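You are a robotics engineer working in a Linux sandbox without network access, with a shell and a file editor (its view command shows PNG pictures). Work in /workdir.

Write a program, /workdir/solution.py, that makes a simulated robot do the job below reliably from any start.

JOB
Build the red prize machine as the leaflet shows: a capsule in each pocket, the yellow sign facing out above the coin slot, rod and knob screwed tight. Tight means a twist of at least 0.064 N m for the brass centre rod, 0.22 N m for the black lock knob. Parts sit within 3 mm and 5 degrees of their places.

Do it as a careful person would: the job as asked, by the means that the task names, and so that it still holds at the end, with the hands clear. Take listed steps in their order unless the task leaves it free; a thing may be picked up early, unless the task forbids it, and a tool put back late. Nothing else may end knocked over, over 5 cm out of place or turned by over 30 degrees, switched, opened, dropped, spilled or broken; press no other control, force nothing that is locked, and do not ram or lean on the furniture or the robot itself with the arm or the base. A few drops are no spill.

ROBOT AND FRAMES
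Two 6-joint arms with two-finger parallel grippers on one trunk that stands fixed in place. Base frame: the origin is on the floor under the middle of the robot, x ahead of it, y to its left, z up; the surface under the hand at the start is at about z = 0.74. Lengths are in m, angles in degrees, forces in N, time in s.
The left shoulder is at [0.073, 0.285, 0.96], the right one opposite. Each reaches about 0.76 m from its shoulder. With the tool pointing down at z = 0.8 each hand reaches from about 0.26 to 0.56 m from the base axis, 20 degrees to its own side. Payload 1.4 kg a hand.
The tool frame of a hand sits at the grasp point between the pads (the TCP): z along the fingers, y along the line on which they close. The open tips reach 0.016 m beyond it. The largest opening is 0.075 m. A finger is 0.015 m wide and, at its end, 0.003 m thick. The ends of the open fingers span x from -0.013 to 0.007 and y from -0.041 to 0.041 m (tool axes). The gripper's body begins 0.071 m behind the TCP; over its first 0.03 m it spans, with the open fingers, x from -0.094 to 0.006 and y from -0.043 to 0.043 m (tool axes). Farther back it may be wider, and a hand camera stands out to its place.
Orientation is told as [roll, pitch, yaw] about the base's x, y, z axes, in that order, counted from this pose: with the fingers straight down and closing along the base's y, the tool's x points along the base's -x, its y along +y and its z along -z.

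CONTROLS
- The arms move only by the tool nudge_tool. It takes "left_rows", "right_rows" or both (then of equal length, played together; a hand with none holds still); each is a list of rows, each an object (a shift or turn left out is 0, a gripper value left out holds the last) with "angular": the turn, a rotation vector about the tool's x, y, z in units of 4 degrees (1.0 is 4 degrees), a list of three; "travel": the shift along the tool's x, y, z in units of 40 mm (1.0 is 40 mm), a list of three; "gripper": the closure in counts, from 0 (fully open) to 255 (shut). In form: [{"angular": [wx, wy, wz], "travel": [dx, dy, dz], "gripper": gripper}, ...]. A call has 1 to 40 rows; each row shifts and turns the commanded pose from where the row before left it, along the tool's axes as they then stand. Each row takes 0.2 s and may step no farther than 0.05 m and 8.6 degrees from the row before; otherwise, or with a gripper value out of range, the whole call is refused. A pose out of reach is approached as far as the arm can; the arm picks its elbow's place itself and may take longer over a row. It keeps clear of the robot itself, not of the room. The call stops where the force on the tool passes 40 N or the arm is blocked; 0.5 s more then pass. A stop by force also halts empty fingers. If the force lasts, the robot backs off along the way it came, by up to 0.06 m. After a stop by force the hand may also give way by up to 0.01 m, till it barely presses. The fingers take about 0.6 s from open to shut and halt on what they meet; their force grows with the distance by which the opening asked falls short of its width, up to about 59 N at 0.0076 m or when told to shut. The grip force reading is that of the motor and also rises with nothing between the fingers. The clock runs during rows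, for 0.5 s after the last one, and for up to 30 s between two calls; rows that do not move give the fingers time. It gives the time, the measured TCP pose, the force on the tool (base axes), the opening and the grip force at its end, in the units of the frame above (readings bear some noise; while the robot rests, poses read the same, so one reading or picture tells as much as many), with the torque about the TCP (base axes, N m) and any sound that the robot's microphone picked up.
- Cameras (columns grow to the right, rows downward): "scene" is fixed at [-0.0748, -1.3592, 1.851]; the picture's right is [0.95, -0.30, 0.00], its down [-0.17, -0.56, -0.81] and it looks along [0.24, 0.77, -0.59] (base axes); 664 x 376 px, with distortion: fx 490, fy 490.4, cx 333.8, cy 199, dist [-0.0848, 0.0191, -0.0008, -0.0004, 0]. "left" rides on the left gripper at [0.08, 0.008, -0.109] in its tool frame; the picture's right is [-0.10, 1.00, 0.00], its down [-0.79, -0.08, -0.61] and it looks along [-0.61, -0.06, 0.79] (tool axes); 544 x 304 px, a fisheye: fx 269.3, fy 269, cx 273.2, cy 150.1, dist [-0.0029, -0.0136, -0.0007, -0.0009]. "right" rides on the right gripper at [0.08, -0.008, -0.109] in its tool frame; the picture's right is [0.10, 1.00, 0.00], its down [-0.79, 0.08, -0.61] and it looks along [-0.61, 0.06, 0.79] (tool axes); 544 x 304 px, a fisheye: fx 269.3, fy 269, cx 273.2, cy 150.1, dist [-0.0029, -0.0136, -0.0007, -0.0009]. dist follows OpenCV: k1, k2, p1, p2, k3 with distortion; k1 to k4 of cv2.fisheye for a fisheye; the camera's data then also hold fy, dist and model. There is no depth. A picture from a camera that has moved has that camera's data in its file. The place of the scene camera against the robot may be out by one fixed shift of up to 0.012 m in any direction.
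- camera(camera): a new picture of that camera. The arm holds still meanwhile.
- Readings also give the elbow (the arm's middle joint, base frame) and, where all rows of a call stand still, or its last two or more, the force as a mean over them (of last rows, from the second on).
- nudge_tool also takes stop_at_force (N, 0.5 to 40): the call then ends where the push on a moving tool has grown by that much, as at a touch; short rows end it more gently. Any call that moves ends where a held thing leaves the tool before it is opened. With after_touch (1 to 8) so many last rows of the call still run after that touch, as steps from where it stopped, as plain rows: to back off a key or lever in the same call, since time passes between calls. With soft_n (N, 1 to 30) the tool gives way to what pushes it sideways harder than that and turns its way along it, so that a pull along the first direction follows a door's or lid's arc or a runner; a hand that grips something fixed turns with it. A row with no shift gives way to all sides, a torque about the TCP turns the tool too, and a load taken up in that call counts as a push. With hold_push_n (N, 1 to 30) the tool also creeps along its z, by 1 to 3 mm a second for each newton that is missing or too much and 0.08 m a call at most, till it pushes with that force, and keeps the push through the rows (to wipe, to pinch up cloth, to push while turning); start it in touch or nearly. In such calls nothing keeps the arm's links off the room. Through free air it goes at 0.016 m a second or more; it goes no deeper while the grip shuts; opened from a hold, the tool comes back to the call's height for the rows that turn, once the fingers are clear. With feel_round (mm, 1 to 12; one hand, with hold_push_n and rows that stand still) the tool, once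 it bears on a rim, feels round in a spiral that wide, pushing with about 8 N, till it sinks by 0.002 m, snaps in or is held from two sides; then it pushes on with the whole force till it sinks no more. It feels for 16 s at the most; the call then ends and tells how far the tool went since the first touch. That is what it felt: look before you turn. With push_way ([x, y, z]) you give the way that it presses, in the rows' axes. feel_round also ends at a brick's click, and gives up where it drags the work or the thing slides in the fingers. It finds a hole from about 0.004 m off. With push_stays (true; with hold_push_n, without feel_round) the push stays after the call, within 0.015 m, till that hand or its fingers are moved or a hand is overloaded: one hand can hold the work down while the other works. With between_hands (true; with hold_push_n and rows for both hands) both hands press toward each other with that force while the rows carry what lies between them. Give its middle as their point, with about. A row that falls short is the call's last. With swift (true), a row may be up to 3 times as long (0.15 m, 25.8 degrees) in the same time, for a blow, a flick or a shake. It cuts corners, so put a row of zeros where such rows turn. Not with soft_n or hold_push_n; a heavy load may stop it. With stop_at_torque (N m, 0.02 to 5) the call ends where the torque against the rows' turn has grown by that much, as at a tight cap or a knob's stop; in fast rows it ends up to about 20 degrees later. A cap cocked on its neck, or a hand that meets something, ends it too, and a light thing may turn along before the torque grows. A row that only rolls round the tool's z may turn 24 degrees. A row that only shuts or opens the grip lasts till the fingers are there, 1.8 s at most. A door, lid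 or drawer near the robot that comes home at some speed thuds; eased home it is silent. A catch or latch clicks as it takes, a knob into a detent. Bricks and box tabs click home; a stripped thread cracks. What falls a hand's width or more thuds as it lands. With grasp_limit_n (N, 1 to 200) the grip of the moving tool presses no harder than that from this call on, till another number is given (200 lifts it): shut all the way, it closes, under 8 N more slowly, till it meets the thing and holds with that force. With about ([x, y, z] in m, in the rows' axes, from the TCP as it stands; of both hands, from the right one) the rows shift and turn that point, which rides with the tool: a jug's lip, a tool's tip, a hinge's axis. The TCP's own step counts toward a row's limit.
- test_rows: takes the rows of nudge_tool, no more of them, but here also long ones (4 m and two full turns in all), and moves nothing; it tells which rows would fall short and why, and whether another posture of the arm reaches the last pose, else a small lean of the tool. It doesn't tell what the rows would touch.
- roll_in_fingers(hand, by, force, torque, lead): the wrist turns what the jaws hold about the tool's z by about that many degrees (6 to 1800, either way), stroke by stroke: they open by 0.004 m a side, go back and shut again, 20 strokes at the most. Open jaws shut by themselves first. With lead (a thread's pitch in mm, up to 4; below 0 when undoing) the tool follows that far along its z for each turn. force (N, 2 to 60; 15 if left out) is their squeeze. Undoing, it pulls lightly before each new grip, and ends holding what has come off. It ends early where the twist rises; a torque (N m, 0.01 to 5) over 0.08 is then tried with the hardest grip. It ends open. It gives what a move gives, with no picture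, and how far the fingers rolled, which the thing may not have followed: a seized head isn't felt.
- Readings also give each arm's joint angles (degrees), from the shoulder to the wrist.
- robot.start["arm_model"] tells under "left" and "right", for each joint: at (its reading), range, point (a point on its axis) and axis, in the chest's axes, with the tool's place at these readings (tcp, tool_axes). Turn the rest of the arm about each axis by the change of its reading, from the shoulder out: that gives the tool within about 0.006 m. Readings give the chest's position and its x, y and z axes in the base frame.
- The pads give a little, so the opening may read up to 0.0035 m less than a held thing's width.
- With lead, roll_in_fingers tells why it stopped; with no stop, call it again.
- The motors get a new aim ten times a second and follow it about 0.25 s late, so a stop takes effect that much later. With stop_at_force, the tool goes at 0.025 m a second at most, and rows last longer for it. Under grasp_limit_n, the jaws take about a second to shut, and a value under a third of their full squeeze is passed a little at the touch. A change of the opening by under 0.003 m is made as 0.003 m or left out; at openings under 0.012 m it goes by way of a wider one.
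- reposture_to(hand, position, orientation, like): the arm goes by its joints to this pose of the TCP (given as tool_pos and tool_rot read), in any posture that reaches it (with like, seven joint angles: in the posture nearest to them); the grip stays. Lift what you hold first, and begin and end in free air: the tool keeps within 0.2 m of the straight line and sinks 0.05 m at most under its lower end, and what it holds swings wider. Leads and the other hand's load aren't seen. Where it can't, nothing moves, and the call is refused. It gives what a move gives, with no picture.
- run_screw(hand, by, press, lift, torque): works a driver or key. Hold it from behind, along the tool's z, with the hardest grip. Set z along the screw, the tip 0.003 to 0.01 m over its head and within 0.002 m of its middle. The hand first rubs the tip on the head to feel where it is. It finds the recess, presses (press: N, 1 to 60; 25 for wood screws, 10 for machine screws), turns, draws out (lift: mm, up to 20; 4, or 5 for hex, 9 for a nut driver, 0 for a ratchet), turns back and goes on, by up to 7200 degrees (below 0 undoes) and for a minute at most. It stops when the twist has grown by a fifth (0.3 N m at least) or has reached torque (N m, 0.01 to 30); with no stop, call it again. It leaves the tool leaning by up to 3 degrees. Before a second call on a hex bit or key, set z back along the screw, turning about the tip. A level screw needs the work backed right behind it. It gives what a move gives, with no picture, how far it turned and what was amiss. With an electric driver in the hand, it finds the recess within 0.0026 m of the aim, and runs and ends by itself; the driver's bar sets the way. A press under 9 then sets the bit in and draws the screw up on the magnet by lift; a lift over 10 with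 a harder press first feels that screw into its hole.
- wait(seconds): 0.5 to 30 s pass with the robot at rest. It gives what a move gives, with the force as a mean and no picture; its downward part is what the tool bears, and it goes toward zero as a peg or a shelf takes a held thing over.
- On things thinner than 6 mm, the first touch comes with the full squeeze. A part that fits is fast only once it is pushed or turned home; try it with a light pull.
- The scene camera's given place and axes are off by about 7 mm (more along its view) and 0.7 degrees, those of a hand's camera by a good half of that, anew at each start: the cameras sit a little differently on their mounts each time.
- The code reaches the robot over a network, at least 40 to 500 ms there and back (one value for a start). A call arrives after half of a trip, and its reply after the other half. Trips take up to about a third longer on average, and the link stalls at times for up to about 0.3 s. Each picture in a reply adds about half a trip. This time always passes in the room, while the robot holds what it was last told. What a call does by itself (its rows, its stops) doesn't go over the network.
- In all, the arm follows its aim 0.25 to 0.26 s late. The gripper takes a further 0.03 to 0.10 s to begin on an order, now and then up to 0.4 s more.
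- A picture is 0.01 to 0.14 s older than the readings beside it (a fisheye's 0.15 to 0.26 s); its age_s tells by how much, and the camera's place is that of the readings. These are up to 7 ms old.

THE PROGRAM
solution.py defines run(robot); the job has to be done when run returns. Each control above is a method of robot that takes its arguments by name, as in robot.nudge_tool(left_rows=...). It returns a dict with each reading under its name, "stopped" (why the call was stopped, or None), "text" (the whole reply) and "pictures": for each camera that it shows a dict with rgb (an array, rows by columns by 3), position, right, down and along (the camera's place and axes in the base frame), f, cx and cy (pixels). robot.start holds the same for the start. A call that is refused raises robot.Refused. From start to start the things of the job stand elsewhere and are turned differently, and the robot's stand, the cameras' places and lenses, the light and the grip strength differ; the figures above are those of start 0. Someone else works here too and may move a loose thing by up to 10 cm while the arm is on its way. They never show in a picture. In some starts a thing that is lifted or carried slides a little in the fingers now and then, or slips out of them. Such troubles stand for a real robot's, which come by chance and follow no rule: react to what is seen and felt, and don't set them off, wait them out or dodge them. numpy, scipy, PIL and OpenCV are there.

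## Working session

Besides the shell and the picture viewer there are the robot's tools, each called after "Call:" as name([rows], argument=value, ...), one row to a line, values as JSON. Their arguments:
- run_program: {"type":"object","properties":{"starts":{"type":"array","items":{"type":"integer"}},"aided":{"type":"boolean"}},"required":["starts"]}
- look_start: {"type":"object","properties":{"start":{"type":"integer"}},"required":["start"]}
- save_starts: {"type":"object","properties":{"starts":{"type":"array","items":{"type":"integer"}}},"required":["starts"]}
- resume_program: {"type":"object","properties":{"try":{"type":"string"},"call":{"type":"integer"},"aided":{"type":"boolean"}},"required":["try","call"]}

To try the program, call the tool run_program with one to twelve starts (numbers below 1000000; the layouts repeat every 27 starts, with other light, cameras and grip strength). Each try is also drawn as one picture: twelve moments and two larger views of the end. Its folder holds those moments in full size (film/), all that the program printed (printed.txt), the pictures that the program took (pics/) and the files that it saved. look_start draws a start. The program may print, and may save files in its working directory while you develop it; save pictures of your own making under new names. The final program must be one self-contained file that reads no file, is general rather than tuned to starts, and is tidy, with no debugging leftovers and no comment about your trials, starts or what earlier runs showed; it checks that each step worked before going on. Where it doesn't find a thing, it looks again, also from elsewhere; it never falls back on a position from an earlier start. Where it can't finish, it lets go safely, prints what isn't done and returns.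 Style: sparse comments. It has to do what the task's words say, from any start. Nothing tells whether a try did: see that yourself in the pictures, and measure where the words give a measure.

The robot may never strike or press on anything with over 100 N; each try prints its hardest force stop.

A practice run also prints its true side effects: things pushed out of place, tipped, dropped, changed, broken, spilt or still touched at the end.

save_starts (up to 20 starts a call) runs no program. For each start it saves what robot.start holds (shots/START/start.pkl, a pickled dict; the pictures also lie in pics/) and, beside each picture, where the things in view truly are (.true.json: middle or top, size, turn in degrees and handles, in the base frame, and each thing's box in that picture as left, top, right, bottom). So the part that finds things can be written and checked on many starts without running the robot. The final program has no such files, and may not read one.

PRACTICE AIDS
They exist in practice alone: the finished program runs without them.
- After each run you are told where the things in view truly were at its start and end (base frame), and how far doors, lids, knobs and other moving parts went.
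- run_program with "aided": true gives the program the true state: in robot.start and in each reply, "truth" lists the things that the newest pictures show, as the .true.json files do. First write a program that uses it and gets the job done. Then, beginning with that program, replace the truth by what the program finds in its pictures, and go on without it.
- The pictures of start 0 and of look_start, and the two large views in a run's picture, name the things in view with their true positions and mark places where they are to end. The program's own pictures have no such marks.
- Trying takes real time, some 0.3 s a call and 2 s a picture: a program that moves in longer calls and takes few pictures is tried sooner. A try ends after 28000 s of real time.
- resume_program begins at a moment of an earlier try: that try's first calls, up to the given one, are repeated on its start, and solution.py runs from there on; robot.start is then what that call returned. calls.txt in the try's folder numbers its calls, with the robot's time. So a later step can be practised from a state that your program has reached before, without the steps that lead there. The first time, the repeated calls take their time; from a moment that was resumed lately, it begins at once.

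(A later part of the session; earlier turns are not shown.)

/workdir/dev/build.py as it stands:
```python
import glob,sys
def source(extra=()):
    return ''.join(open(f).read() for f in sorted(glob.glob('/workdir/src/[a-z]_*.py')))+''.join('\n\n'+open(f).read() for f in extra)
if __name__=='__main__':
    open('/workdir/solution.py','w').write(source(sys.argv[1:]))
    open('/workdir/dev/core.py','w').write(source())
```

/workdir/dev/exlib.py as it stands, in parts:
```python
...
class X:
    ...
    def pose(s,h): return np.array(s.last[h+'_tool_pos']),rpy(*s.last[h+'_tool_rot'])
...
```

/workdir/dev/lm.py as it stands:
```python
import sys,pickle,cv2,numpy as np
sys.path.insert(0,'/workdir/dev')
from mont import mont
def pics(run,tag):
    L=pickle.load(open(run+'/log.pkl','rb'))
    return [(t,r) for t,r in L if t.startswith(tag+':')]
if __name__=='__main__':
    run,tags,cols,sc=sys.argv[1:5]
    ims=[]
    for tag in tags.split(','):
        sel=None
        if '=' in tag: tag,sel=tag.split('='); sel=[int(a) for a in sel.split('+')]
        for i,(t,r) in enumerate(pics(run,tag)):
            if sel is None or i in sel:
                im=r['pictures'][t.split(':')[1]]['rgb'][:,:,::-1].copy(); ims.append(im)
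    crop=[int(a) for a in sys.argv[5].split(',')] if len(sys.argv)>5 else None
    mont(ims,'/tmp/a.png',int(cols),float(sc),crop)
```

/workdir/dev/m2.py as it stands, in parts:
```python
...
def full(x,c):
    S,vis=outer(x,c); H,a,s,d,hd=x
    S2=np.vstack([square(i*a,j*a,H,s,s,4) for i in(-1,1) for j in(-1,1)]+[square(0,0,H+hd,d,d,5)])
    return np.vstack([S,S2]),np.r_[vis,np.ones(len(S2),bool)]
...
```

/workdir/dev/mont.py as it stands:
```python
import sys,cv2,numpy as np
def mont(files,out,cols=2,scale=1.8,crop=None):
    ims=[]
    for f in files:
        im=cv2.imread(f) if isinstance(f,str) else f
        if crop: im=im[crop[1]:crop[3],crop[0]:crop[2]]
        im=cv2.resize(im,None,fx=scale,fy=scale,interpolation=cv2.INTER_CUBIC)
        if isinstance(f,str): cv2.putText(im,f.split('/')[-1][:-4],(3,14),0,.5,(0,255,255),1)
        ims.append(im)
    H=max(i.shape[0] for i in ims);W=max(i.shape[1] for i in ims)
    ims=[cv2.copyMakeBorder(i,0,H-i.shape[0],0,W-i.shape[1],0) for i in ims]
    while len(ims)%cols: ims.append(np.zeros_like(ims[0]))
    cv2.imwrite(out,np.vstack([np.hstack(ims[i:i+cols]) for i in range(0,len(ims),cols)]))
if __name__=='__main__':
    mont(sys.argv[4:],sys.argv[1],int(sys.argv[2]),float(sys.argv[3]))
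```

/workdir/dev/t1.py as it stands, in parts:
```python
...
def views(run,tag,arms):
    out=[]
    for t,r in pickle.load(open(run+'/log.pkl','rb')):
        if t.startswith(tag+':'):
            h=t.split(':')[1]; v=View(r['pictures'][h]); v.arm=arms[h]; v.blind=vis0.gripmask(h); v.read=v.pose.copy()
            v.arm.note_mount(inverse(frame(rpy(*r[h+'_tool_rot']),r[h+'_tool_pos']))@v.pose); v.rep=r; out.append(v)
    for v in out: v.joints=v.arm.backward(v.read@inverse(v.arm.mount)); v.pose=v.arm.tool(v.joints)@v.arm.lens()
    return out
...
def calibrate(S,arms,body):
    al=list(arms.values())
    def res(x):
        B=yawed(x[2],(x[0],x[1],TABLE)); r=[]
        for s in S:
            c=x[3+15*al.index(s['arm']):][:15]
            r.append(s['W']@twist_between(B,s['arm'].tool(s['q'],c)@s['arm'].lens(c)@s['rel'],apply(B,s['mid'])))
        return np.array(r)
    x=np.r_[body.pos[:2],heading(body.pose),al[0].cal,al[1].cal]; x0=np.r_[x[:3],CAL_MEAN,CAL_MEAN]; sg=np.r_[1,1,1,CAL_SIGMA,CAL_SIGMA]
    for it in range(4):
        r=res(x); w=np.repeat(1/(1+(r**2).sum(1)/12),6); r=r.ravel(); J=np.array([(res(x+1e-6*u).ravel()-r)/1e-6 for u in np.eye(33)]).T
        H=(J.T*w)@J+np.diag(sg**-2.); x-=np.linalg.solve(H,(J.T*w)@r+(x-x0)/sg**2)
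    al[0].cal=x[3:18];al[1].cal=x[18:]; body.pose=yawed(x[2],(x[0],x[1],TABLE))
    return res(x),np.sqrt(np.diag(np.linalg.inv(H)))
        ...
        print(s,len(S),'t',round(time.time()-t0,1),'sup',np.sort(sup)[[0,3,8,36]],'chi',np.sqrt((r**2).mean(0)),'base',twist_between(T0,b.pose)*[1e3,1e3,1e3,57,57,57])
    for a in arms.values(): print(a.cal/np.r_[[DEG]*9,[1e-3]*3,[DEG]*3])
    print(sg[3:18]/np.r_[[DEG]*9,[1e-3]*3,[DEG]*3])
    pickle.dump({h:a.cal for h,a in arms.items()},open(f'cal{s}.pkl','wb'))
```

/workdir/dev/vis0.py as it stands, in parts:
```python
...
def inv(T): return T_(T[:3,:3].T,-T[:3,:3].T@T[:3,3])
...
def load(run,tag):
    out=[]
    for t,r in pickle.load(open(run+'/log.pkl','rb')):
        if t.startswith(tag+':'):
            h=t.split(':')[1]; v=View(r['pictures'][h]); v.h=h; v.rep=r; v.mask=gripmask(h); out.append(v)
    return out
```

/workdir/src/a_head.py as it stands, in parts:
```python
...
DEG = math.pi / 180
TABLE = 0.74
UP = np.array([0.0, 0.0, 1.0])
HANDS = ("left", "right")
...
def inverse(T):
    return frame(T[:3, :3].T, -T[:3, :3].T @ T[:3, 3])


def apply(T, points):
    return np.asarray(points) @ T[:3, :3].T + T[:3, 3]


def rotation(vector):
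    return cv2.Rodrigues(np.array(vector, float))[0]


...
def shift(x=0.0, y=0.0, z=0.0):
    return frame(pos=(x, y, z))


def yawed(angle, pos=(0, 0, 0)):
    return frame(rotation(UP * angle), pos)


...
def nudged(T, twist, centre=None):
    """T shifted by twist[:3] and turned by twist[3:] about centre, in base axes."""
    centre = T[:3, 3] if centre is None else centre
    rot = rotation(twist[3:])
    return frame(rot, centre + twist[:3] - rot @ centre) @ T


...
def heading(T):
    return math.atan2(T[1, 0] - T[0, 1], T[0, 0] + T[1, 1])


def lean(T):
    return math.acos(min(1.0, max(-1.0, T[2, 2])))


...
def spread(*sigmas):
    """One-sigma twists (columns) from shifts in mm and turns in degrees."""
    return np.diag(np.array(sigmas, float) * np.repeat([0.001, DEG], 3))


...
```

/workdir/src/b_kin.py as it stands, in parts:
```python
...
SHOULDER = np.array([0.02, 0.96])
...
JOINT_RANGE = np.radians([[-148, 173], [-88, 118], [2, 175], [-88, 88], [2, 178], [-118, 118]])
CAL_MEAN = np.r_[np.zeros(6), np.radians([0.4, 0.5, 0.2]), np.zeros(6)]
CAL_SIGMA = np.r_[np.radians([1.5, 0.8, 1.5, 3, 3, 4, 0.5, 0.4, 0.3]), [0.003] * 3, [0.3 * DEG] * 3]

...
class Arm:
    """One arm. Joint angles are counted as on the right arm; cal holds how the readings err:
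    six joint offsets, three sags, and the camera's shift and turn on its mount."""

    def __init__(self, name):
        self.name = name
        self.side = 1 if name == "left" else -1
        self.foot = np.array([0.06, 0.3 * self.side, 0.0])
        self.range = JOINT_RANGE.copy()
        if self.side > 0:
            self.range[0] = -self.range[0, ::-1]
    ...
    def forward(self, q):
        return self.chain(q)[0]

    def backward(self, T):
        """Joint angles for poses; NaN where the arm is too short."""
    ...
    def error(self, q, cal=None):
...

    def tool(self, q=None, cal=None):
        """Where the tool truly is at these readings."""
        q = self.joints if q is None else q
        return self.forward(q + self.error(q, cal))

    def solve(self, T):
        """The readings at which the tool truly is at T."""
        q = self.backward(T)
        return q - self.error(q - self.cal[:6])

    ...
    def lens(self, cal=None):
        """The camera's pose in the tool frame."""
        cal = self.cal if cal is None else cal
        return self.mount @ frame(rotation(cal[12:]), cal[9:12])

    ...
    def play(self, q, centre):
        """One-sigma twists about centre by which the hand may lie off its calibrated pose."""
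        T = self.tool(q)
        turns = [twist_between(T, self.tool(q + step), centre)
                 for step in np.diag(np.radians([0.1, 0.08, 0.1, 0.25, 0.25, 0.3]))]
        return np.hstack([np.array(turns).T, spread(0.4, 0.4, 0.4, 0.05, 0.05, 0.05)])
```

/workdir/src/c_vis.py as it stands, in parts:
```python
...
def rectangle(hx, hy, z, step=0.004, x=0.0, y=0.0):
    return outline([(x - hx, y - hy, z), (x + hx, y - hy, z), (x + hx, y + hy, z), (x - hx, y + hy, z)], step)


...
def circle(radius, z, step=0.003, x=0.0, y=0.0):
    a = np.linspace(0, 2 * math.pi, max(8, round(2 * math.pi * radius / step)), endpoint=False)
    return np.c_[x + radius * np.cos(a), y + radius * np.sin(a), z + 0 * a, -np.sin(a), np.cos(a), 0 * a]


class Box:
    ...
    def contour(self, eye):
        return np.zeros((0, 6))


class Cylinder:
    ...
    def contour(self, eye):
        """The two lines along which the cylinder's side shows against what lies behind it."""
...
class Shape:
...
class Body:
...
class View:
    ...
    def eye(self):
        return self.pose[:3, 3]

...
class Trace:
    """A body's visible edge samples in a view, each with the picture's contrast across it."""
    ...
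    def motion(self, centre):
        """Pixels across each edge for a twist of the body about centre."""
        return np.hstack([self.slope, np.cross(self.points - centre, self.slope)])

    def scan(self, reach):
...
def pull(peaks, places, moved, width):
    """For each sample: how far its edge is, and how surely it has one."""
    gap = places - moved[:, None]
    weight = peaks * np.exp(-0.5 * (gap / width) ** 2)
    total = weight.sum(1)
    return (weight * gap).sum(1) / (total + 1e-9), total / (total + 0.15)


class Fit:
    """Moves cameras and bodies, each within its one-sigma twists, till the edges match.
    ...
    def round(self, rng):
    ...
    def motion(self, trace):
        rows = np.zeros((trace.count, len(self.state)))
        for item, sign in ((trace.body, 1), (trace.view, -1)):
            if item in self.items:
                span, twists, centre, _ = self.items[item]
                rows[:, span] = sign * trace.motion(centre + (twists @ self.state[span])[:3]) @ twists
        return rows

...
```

View /tmp/a1.png

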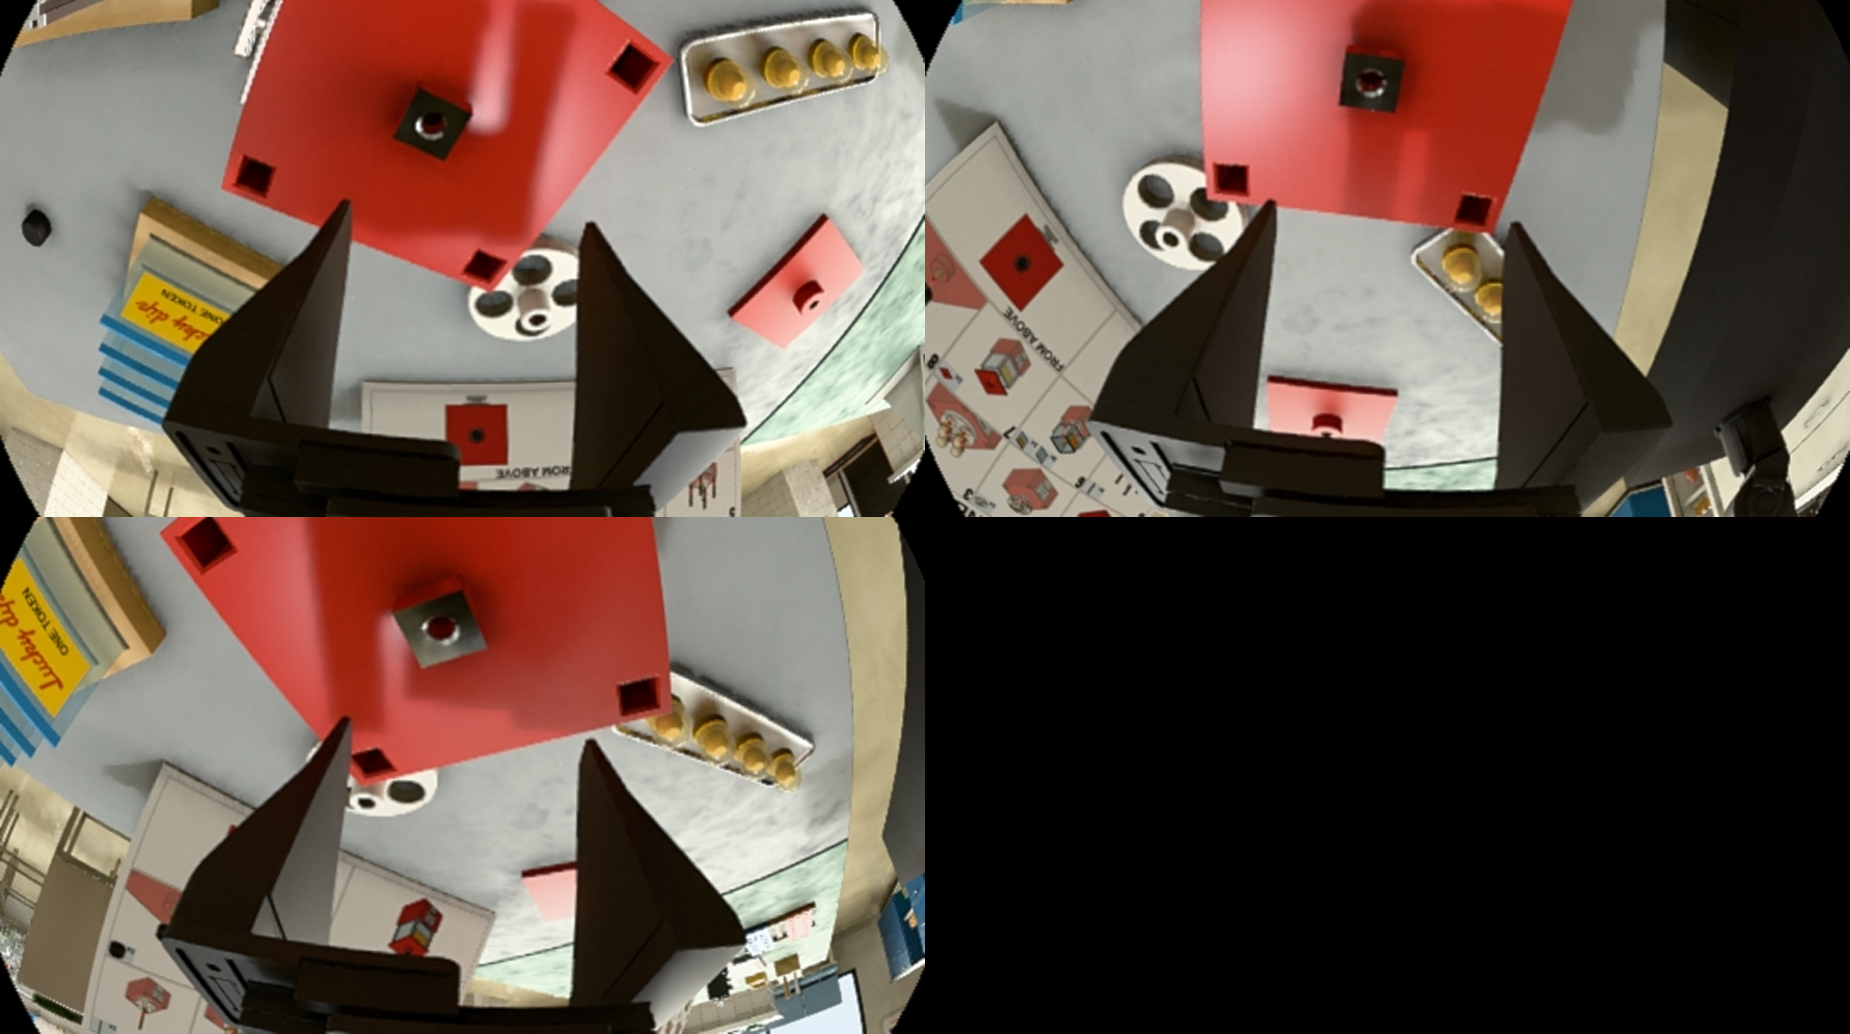

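View /tmp/a2.png

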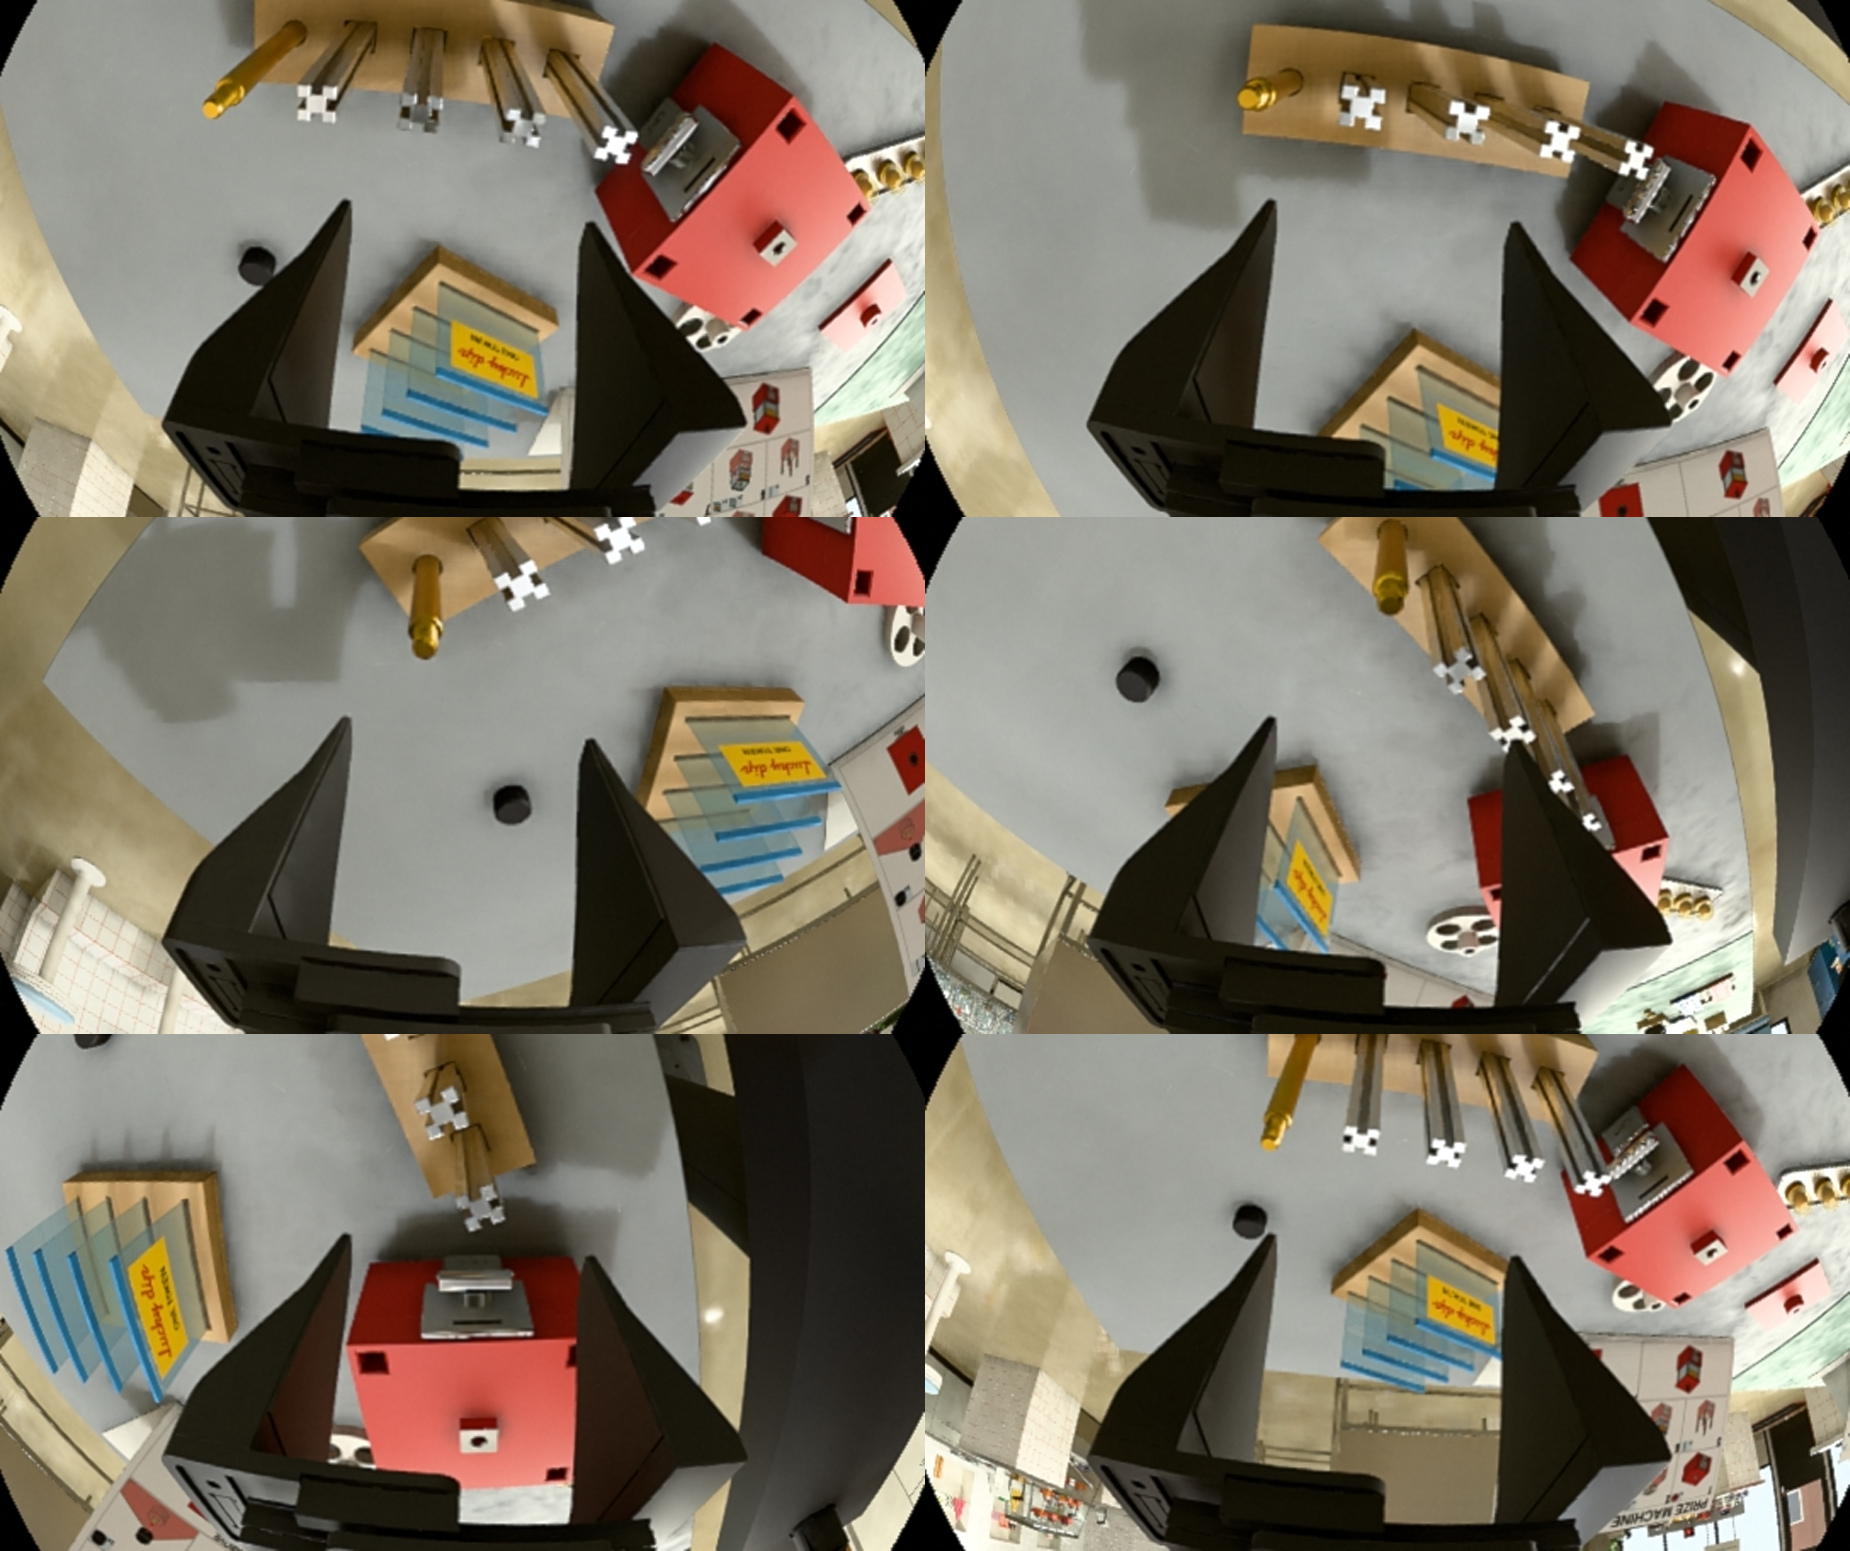

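View /tmp/a3.png

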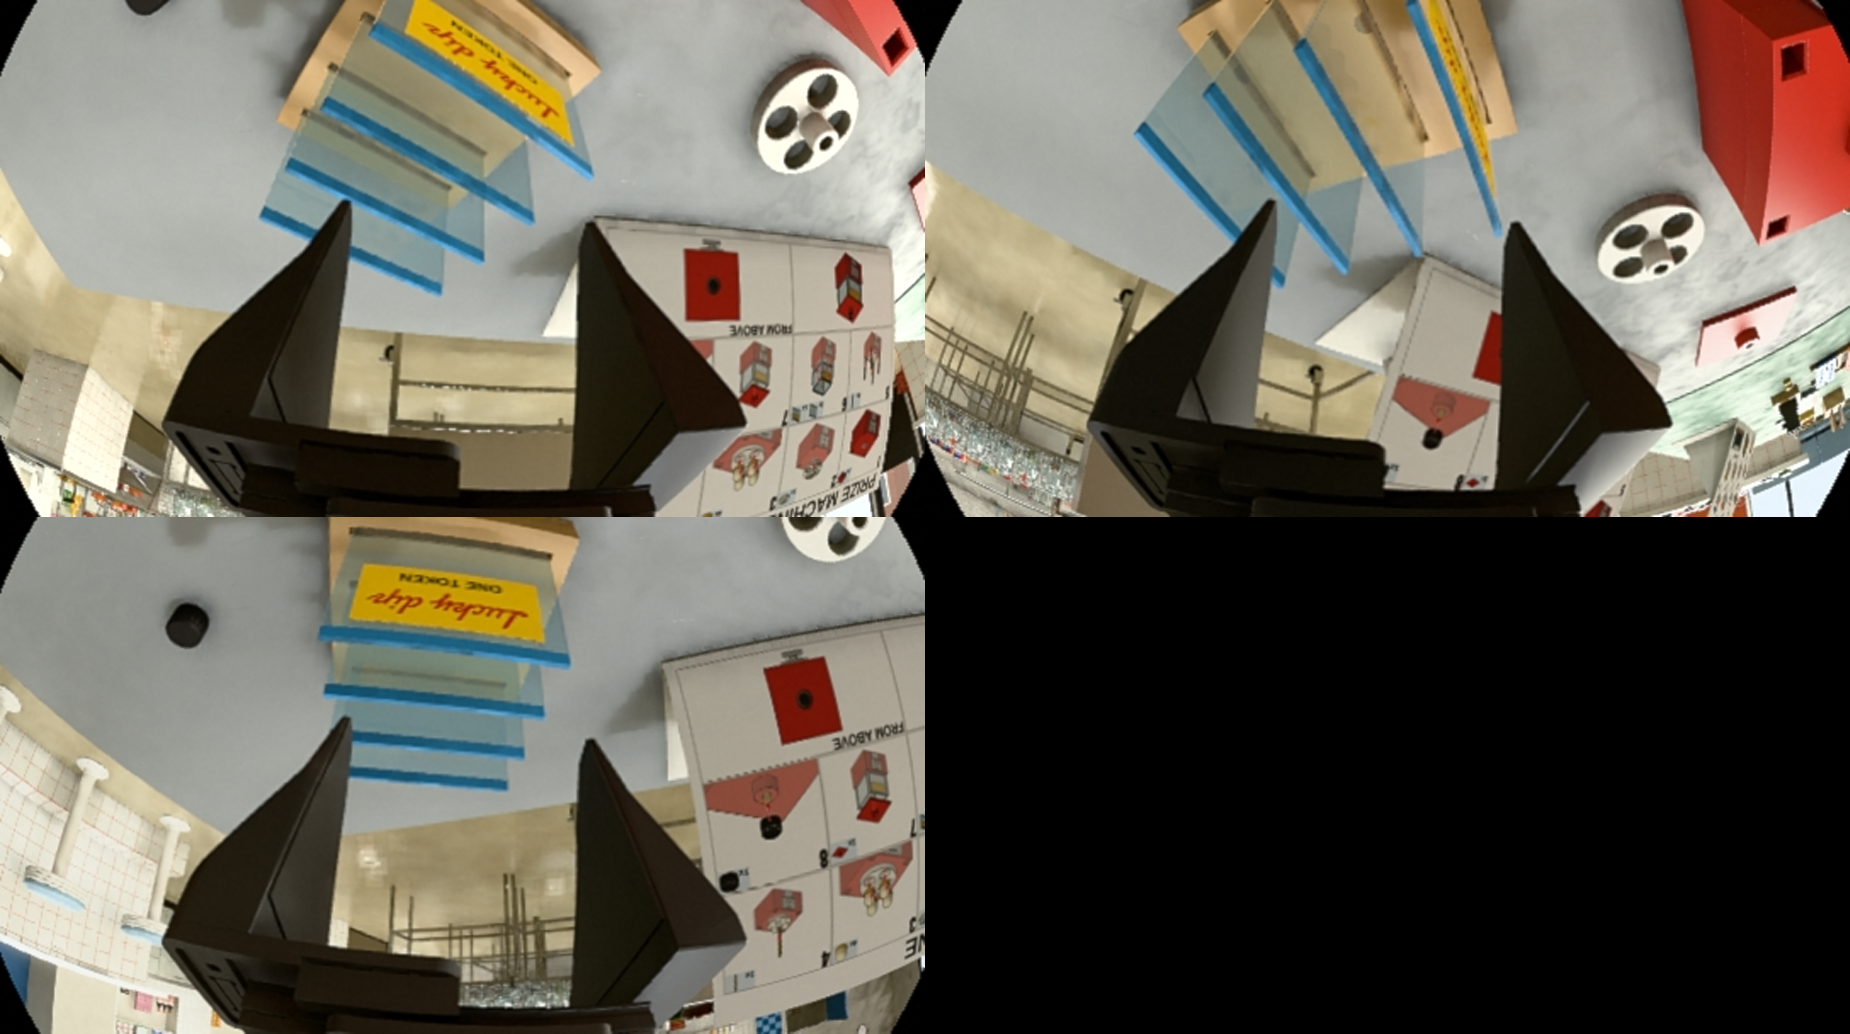

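```bash
cd /workdir; export OPENBLAS_NUM_THREADS=1; python3 - <<'E'
import re
s=open('src/b_kin.py').read()
s=s.replace('''CAL_MEAN = np.r_[np.zeros(6), np.radians([0.4, 0.5, 0.2]), np.zeros(6)]
CAL_SIGMA = np.r_[np.radians([1.5, 0.8, 1.5, 3, 3, 4, 0.5, 0.4, 0.3]), [0.003] * 3, [0.3 * DEG] * 3]''','''CAL_MEAN = np.r_[np.zeros(6), np.radians([0.4, 0.5, 0.2]), np.zeros(11)]
CAL_SIGMA = np.r_[np.radians([1.0, 0.8, 1.2, 3, 3, 4, 0.5, 0.4, 0.3]), [0.003] * 3, [0.3 * DEG] * 3,
                  0.01, 0.007, 0.004, [0.4 * DEG] * 2]''')
s=s.replace('''    six joint offsets, three sags, and the camera's shift and turn on its mount."""''','''    six joint offsets, three sags, the camera's shift and turn, the arm's shift and lean."""''')
s=s.replace('''        return self.forward(q + self.error(q, cal))
''','''        return self.stand(cal) @ self.forward(q + self.error(q, cal))
''')
s=s.replace('''    def tool(self, q=None, cal=None):''','''    def stand(self, cal=None):
        cal = self.cal if cal is None else cal
        return nudged(np.eye(4), np.r_[cal[15:], 0], self.foot + UP * SHOULDER[1])

    def tool(self, q=None, cal=None):''')
s=s.replace('''        q = self.backward(T)
        return q - self''','''        q = self.backward(inverse(self.stand()) @ T)
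        return q - self''')
s=s.replace("rotation(cal[12:])","rotation(cal[12:15])")
open('src/b_kin.py','w').write(s)
s=open('dev/t1.py').read()
s=s.replace('3+15*','3+20*').replace('[:15]','[:20]').replace('np.eye(33)','np.eye(43)').replace('x[3:18]','x[3:23]').replace('x[18:]','x[23:]').replace('sg[3:18]','sg[3:23]').replace('np.r_[[DEG]*9,[1e-3]*3,[DEG]*3]','np.r_[[DEG]*9,[1e-3]*3,[DEG]*3,[1e-3]*3,[DEG]*2]').replace('.092','.090').replace('.102','.100')
s=s.replace("pickle.dump({h:a.cal for h,a in arms.items()}","pickle.dump({'base':b.pose,**{h:a.cal for h,a in arms.items()}}")
open('dev/t1.py','w').write(s)
E
python3 dev/build.py; cd dev; time python3 t1.py
```

```text
0 71 t 6.4 sup [0.32 0.86 0.88 0.94] chi [0.65 0.63 0.43 0.52 0.46 0.48] base [9.37 6.04 0.   0.   0.   1.06]
0 72 t 9.7 sup [0.85 0.87 0.89 0.94] chi [0.41 0.42 0.35 0.3  0.24 0.44] base [9.48 6.02 0.   0.   0.   1.07]
[-0.17  0.1  -0.   -1.37 -2.62  0.62  0.24  0.43  0.15  2.47  1.99 -4.29 -0.09  0.2   0.09 -0.34  0.27 -3.66 -0.16 -0.33]
[ 0.12 -0.06  0.07 -3.   -2.98 -4.61  0.28  0.55  0.24 -0.3  -1.82  1.89 -0.19 -0.1  -0.1   0.34 -0.27 -1.78 -0.42 -0.46]
[0.63 0.23 0.26 0.27 0.11 0.31 0.13 0.26 0.2  0.69 0.59 0.73 0.08 0.19 0.24 7.8  4.97 1.68 0.17 0.17]
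7 72 t 5.3 sup [0.84 0.87 0.87 0.93] chi [0.63 0.66 0.52 0.45 0.51 0.45] base [-8.23  0.74  0.    0.    0.   -0.21]
7 72 t 8.7 sup [0.84 0.87 0.87 0.93] chi [0.38 0.42 0.41 0.2  0.23 0.38] base [-8.13  0.71  0.    0.    0.   -0.22]
[-0.41  0.07  0.14  2.34 -0.51  3.18  0.25  0.68  0.11  4.18 -1.59 -3.61 -0.16  0.16  0.03  1.83 -0.09 -1.26  0.32 -0.32]
[ 0.63 -0.13 -0.47  2.6   2.96  5.82  0.14  0.63  0.15 -0.28  2.5  -3.41 -0.19 -0.18 -0.09 -1.83  0.09 -4.89 -0.26 -0.15]
[0.63 0.24 0.38 0.38 0.1  0.31 0.13 0.28 0.2  0.69 0.57 0.69 0.07 0.19 0.23 7.8  4.98 1.95 0.15 0.2 ]
14 72 t 5.0 sup [0.79 0.82 0.85 0.9 ] chi [0.55 0.86 0.54 0.63 0.46 0.62] base [-12.15   0.21   0.     0.     0.    -0.18]
14 72 t 7.9 sup [0.79 0.82 0.85 0.9 ] chi [0.38 0.52 0.36 0.35 0.27 0.48] base [-12.09  -0.1    0.     0.     0.    -0.19]
[-0.37 -0.12  0.25  1.4  -1.05 -1.1   0.29  0.56  0.15 -0.01  2.94 -2.95 -0.56  0.17  0.13 -5.64  1.08 -5.03 -0.3  -0.28]
[-0.18 -0.23 -0.06  4.56 -0.88 -2.35  0.23  0.78  0.32 -2.18  0.09  1.05  0.23  0.3   0.27  5.64 -1.08 -5.04 -0.39 -0.05]
[0.63 0.25 0.27 0.27 0.1  0.32 0.13 0.27 0.2  0.68 0.61 0.69 0.07 0.19 0.23 7.8  4.98 1.74 0.17 0.18]
real	0m29.112s
user	0m24.419s
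sys	0m0.821s
```

```bash
cd /workdir; export OPENBLAS_NUM_THREADS=1; python3 dev/lm.py runs/006_start0 wheel 3 2.5 150,0,400,170; cp /tmp/a.png /tmp/a1.png; python3 dev/lm.py runs/005_start0 lid,caps,knob 3 1.7 90,0,450,190; cp /tmp/a.png /tmp/a2.png
```

```text
(no output)
```

View /tmp/a1.png

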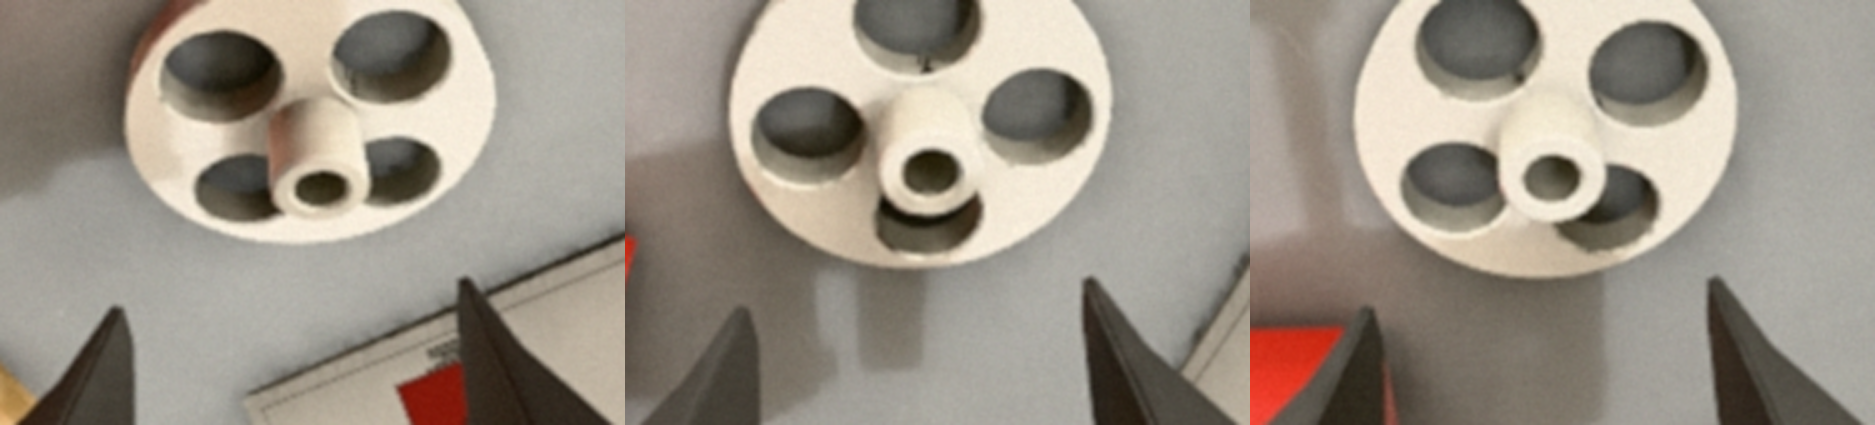

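View /tmp/a2.png

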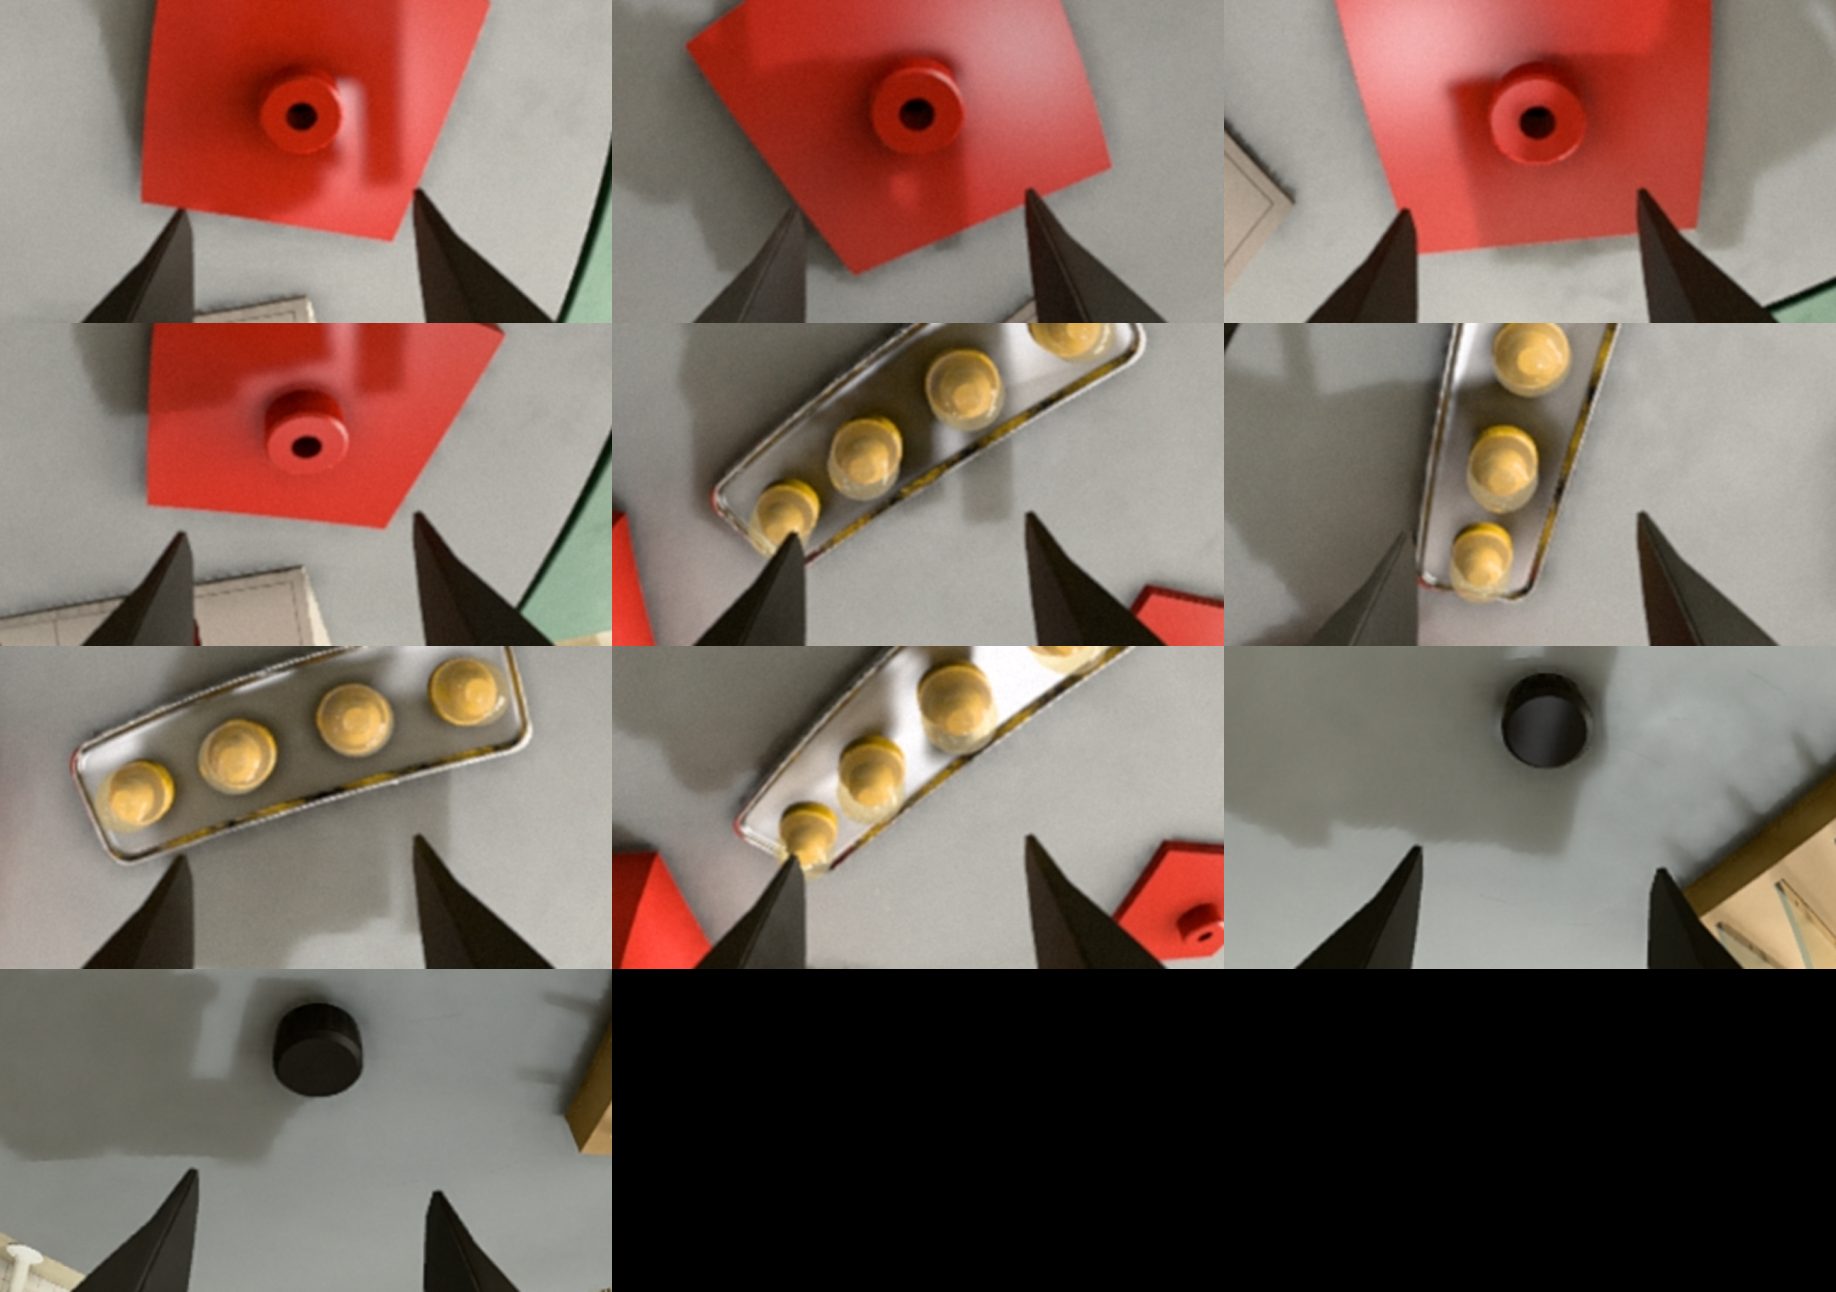

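```bash
cd /workdir; export OPENBLAS_NUM_THREADS=1; sed -i 's/\.090/.092/g; s/\.100/.102/g' dev/t1.py; cd dev; python3 t1.py | grep -v '^\['; cat > meas.py <<'E'
from t1 import *
def samples(shape,eye): return np.vstack([shape.edges]+[s.contour(eye) for s in shape.solids])[:,:3]
def measure(V,fn,p,poses,dof,sig=2.,search=1.,others=()):
    names=list(p); x=np.array([p[k] for k in names],float); x0=x.copy()
    mk=lambda x: fn(**{k:v*1e-3 for k,v in zip(names,x)})
    B=[Body('b',mk(x),T) for T in poses]
    Fit(V,B,{**{b:dof*search for b in B},**{v:v.arm.play(v.joints,v.eye) for v in V}},others)
    free={**{b:dof for b in B},**{v:v.arm.play(v.joints,v.eye)*0.7 for v in V}}
    for width in (2,2,1.5,1.2,1,0.8,0.6,0.5):
        sh=mk(x); alt=[mk(x+1e-3*u) for u in np.eye(len(x))]
        for b in B: b.shape=sh
        off={};n=len(x)
        for k,t in free.items():
            t=t[:,np.abs(t).sum(0)>0]; off[k]=(n,t); n+=t.shape[1]
        H=np.diag(np.r_[np.full(len(x),sig**-2.),np.ones(n-len(x))]); g=np.r_[(x0-x)/sig**2,np.zeros(n-len(x))]; TR=[]
        for v in V:
          for b in B:
            t=Trace(v,b,B+list(others))
            if t.count<3: continue
            t.scan(10); gap,sure=pull(t.peaks,t.places,np.zeros(t.count),width); t.sure=sure; TR.append(t)
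            eye=apply(inverse(b.pose),v.eye); S=samples(sh,eye)
            idx=np.argmin(((t.local[:,None]-S[None])**2).sum(-1),1)
            J=np.zeros((t.count,n))
            for i,a in enumerate(alt):
                A=samples(a,eye)
                if len(A)==len(S): J[:,i]=(((A-S)[idx]@b.pose[:3,:3].T)*t.slope).sum(1)/1e-3
            o,tw=off[b]; J[:,o:o+tw.shape[1]]=t.motion(b.middle)@tw
            o,tw=off[v]; J[:,o:o+tw.shape[1]]=-t.motion(v.eye)@tw
            H+=(J.T*sure)@J/0.5**2; g+=(J.T*sure)@gap/0.5**2
        d=np.linalg.solve(H,g); x+=d[:len(x)]
        for k,(o,tw) in off.items(): k.pose=nudged(k.pose,tw@d[o:o+tw.shape[1]],k.eye if isinstance(k,View) else k.middle)
    sd=np.sqrt(np.diag(np.linalg.inv(H)))
    print(' '.join(f'{k}={v:.1f}({s:.1f})' for k,v,s in zip(names,x,sd)),'sup',np.round(np.concatenate([t.sure for t in TR]).mean()/.85,2))
    for b in B: print(b.pos*1e3,heading(b.pose)/DEG,lean(b.pose)/DEG)
    return TR,B
def overlay(TR,sc=3,pad=12):
    ims=[]
    for v in dict.fromkeys(t.view for t in TR):
        im=cv2.resize(v.rgb[:,:,::-1],None,fx=sc,fy=sc,interpolation=cv2.INTER_CUBIC); U=[]
        for t in TR:
            if t.view is v:
                U.append(t.uv)
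                for u,s in zip(t.uv,t.sure): cv2.circle(im,tuple(int(round(a)) for a in (u+.5)*sc-.5),1,(0,255,0) if s>.4 else (255,0,255),-1)
        U=np.vstack(U); lo=np.maximum(U.min(0)-pad,0).astype(int)*sc; hi=(U.max(0)+pad).astype(int)*sc
        ims.append(im[lo[1]:hi[1],lo[0]:hi[0]])
    return ims
def start0(run,tag):
    arms={h:Arm(h) for h in HANDS}; C=pickle.load(open('cal0.pkl','rb'))
    for h in HANDS: arms[h].cal=C[h]
    return views('../runs/'+run,tag,arms)
def at(x,y,yaw,z=TABLE):
    C=pickle.load(open('cal0.pkl','rb')); G=C['base']@inverse(yawed(-20*DEG,(.36,-.057,.74))@shift(y=.011))
    return G@yawed(yaw*DEG,(x,y,z))
E
cat > me1.py <<'E'
from meas import *
def wheel(R,h,pr,pd,hr,br):
    P=[(pd*math.cos(a),pd*math.sin(a)) for a in np.arange(4)*math.pi/2+YO]
    return Shape([circle(R,h),circle(R,0),circle(hr,.036),circle(br,.036,.002)]+[circle(pr,h,.003,x,y) for x,y in P],[Cylinder(R,0,h,False),Cylinder(hr,h,.036)])
ims=[]
V=start0('006_start0','wheel')+start0('005_start0','wheel')+start0('005_start0','pane')[:2]
for YO in (0,math.pi/4):
    TR,B=measure(V,wheel,dict(R=49,h=12,pr=15,pd=30.5,hr=11,br=6),[at(.53,.053,-73)],spread(3,3,0,0,0,8))
    if YO==0: ims+=overlay(TR)[:3]
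    else: ims+=overlay(TR)[:1]
def lid(w,h,r,H,br): return Shape([rectangle(w,w,h),rectangle(w,w,0),circle(r,H),circle(br,H,.002)],[Box(w,w,0,h),Cylinder(r,h,H)])
TR,B=measure(start0('005_start0','lid')+[v for v in start0('005_start0','caps')+start0('005_start0','base')],lid,dict(w=70,h=8,r=15,H=28,br=5),[at(.503,.358,-21)],spread(3,3,0,0,0,3),sig=3); ims+=overlay(TR,2)[3:7]
def knob(r,h,r2,H): return Shape([circle(r,0),circle(r,h),circle(r2,H)],[Cylinder(r,0,h),Cylinder(r2,h,H,False)])
V=start0('005_start0','knob')+start0('005_start0','post')
TR,B=measure(V,knob,dict(r=16,h=18,r2=14,H=20),[at(.51,-.39,0)],spread(5,5,0,0,0,0),search=2,sig=3); ims+=overlay(TR,5)[:4]
mont(ims,'/tmp/a.png',4,1)
E
python3 me1.py
```

```text
0 71 t 4.7 sup [0.32 0.87 0.89 0.94] chi [0.75 0.8  0.56 0.63 0.5  0.55] base [9.74 5.81 0.   0.   0.   1.04]
0 72 t 8.2 sup [0.84 0.86 0.89 0.94] chi [0.4  0.41 0.36 0.28 0.25 0.42] base [9.79 5.93 0.   0.   0.   1.05]
7 72 t 5.0 sup [0.84 0.86 0.87 0.93] chi [0.65 0.69 0.68 0.47 0.55 0.42] base [-7.75  1.    0.    0.    0.   -0.22]
7 72 t 8.2 sup [0.84 0.85 0.87 0.93] chi [0.39 0.45 0.51 0.23 0.25 0.37] base [-7.7   0.9   0.    0.    0.   -0.23]
14 72 t 4.8 sup [0.78 0.82 0.84 0.91] chi [0.57 0.85 0.61 0.6  0.48 0.61] base [-11.7    0.03   0.     0.     0.    -0.18]
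14 72 t 7.8 sup [0.78 0.82 0.85 0.91] chi [0.4  0.53 0.41 0.32 0.25 0.45] base [-11.61  -0.2    0.     0.     0.    -0.19]
R=49.5(0.1) h=13.5(0.1) pr=14.9(0.0) pd=29.7(0.1) hr=12.1(0.0) br=6.4(0.0) sup 0.94
[536.84  62.99 740.  ] -72.950825283699 8.537736462515939e-07
R=49.4(0.1) h=13.5(0.1) pr=16.9(0.0) pd=33.1(0.1) hr=12.1(0.0) br=6.4(0.0) sup 0.67
[536.31  62.28 740.  ] -59.15350544784252 8.537736462515939e-07
w=70.2(0.1) h=8.9(0.1) r=16.6(0.0) H=27.2(0.1) br=6.4(0.0) sup 0.91
[509.54 364.52 740.  ] -20.087095899985986 0.0
r=15.0(0.1) h=15.5(0.2) r2=13.2(0.1) H=17.9(0.2) sup 0.85
[ 531.39 -381.48  740.  ] 1.0592606146767831 0.0
```

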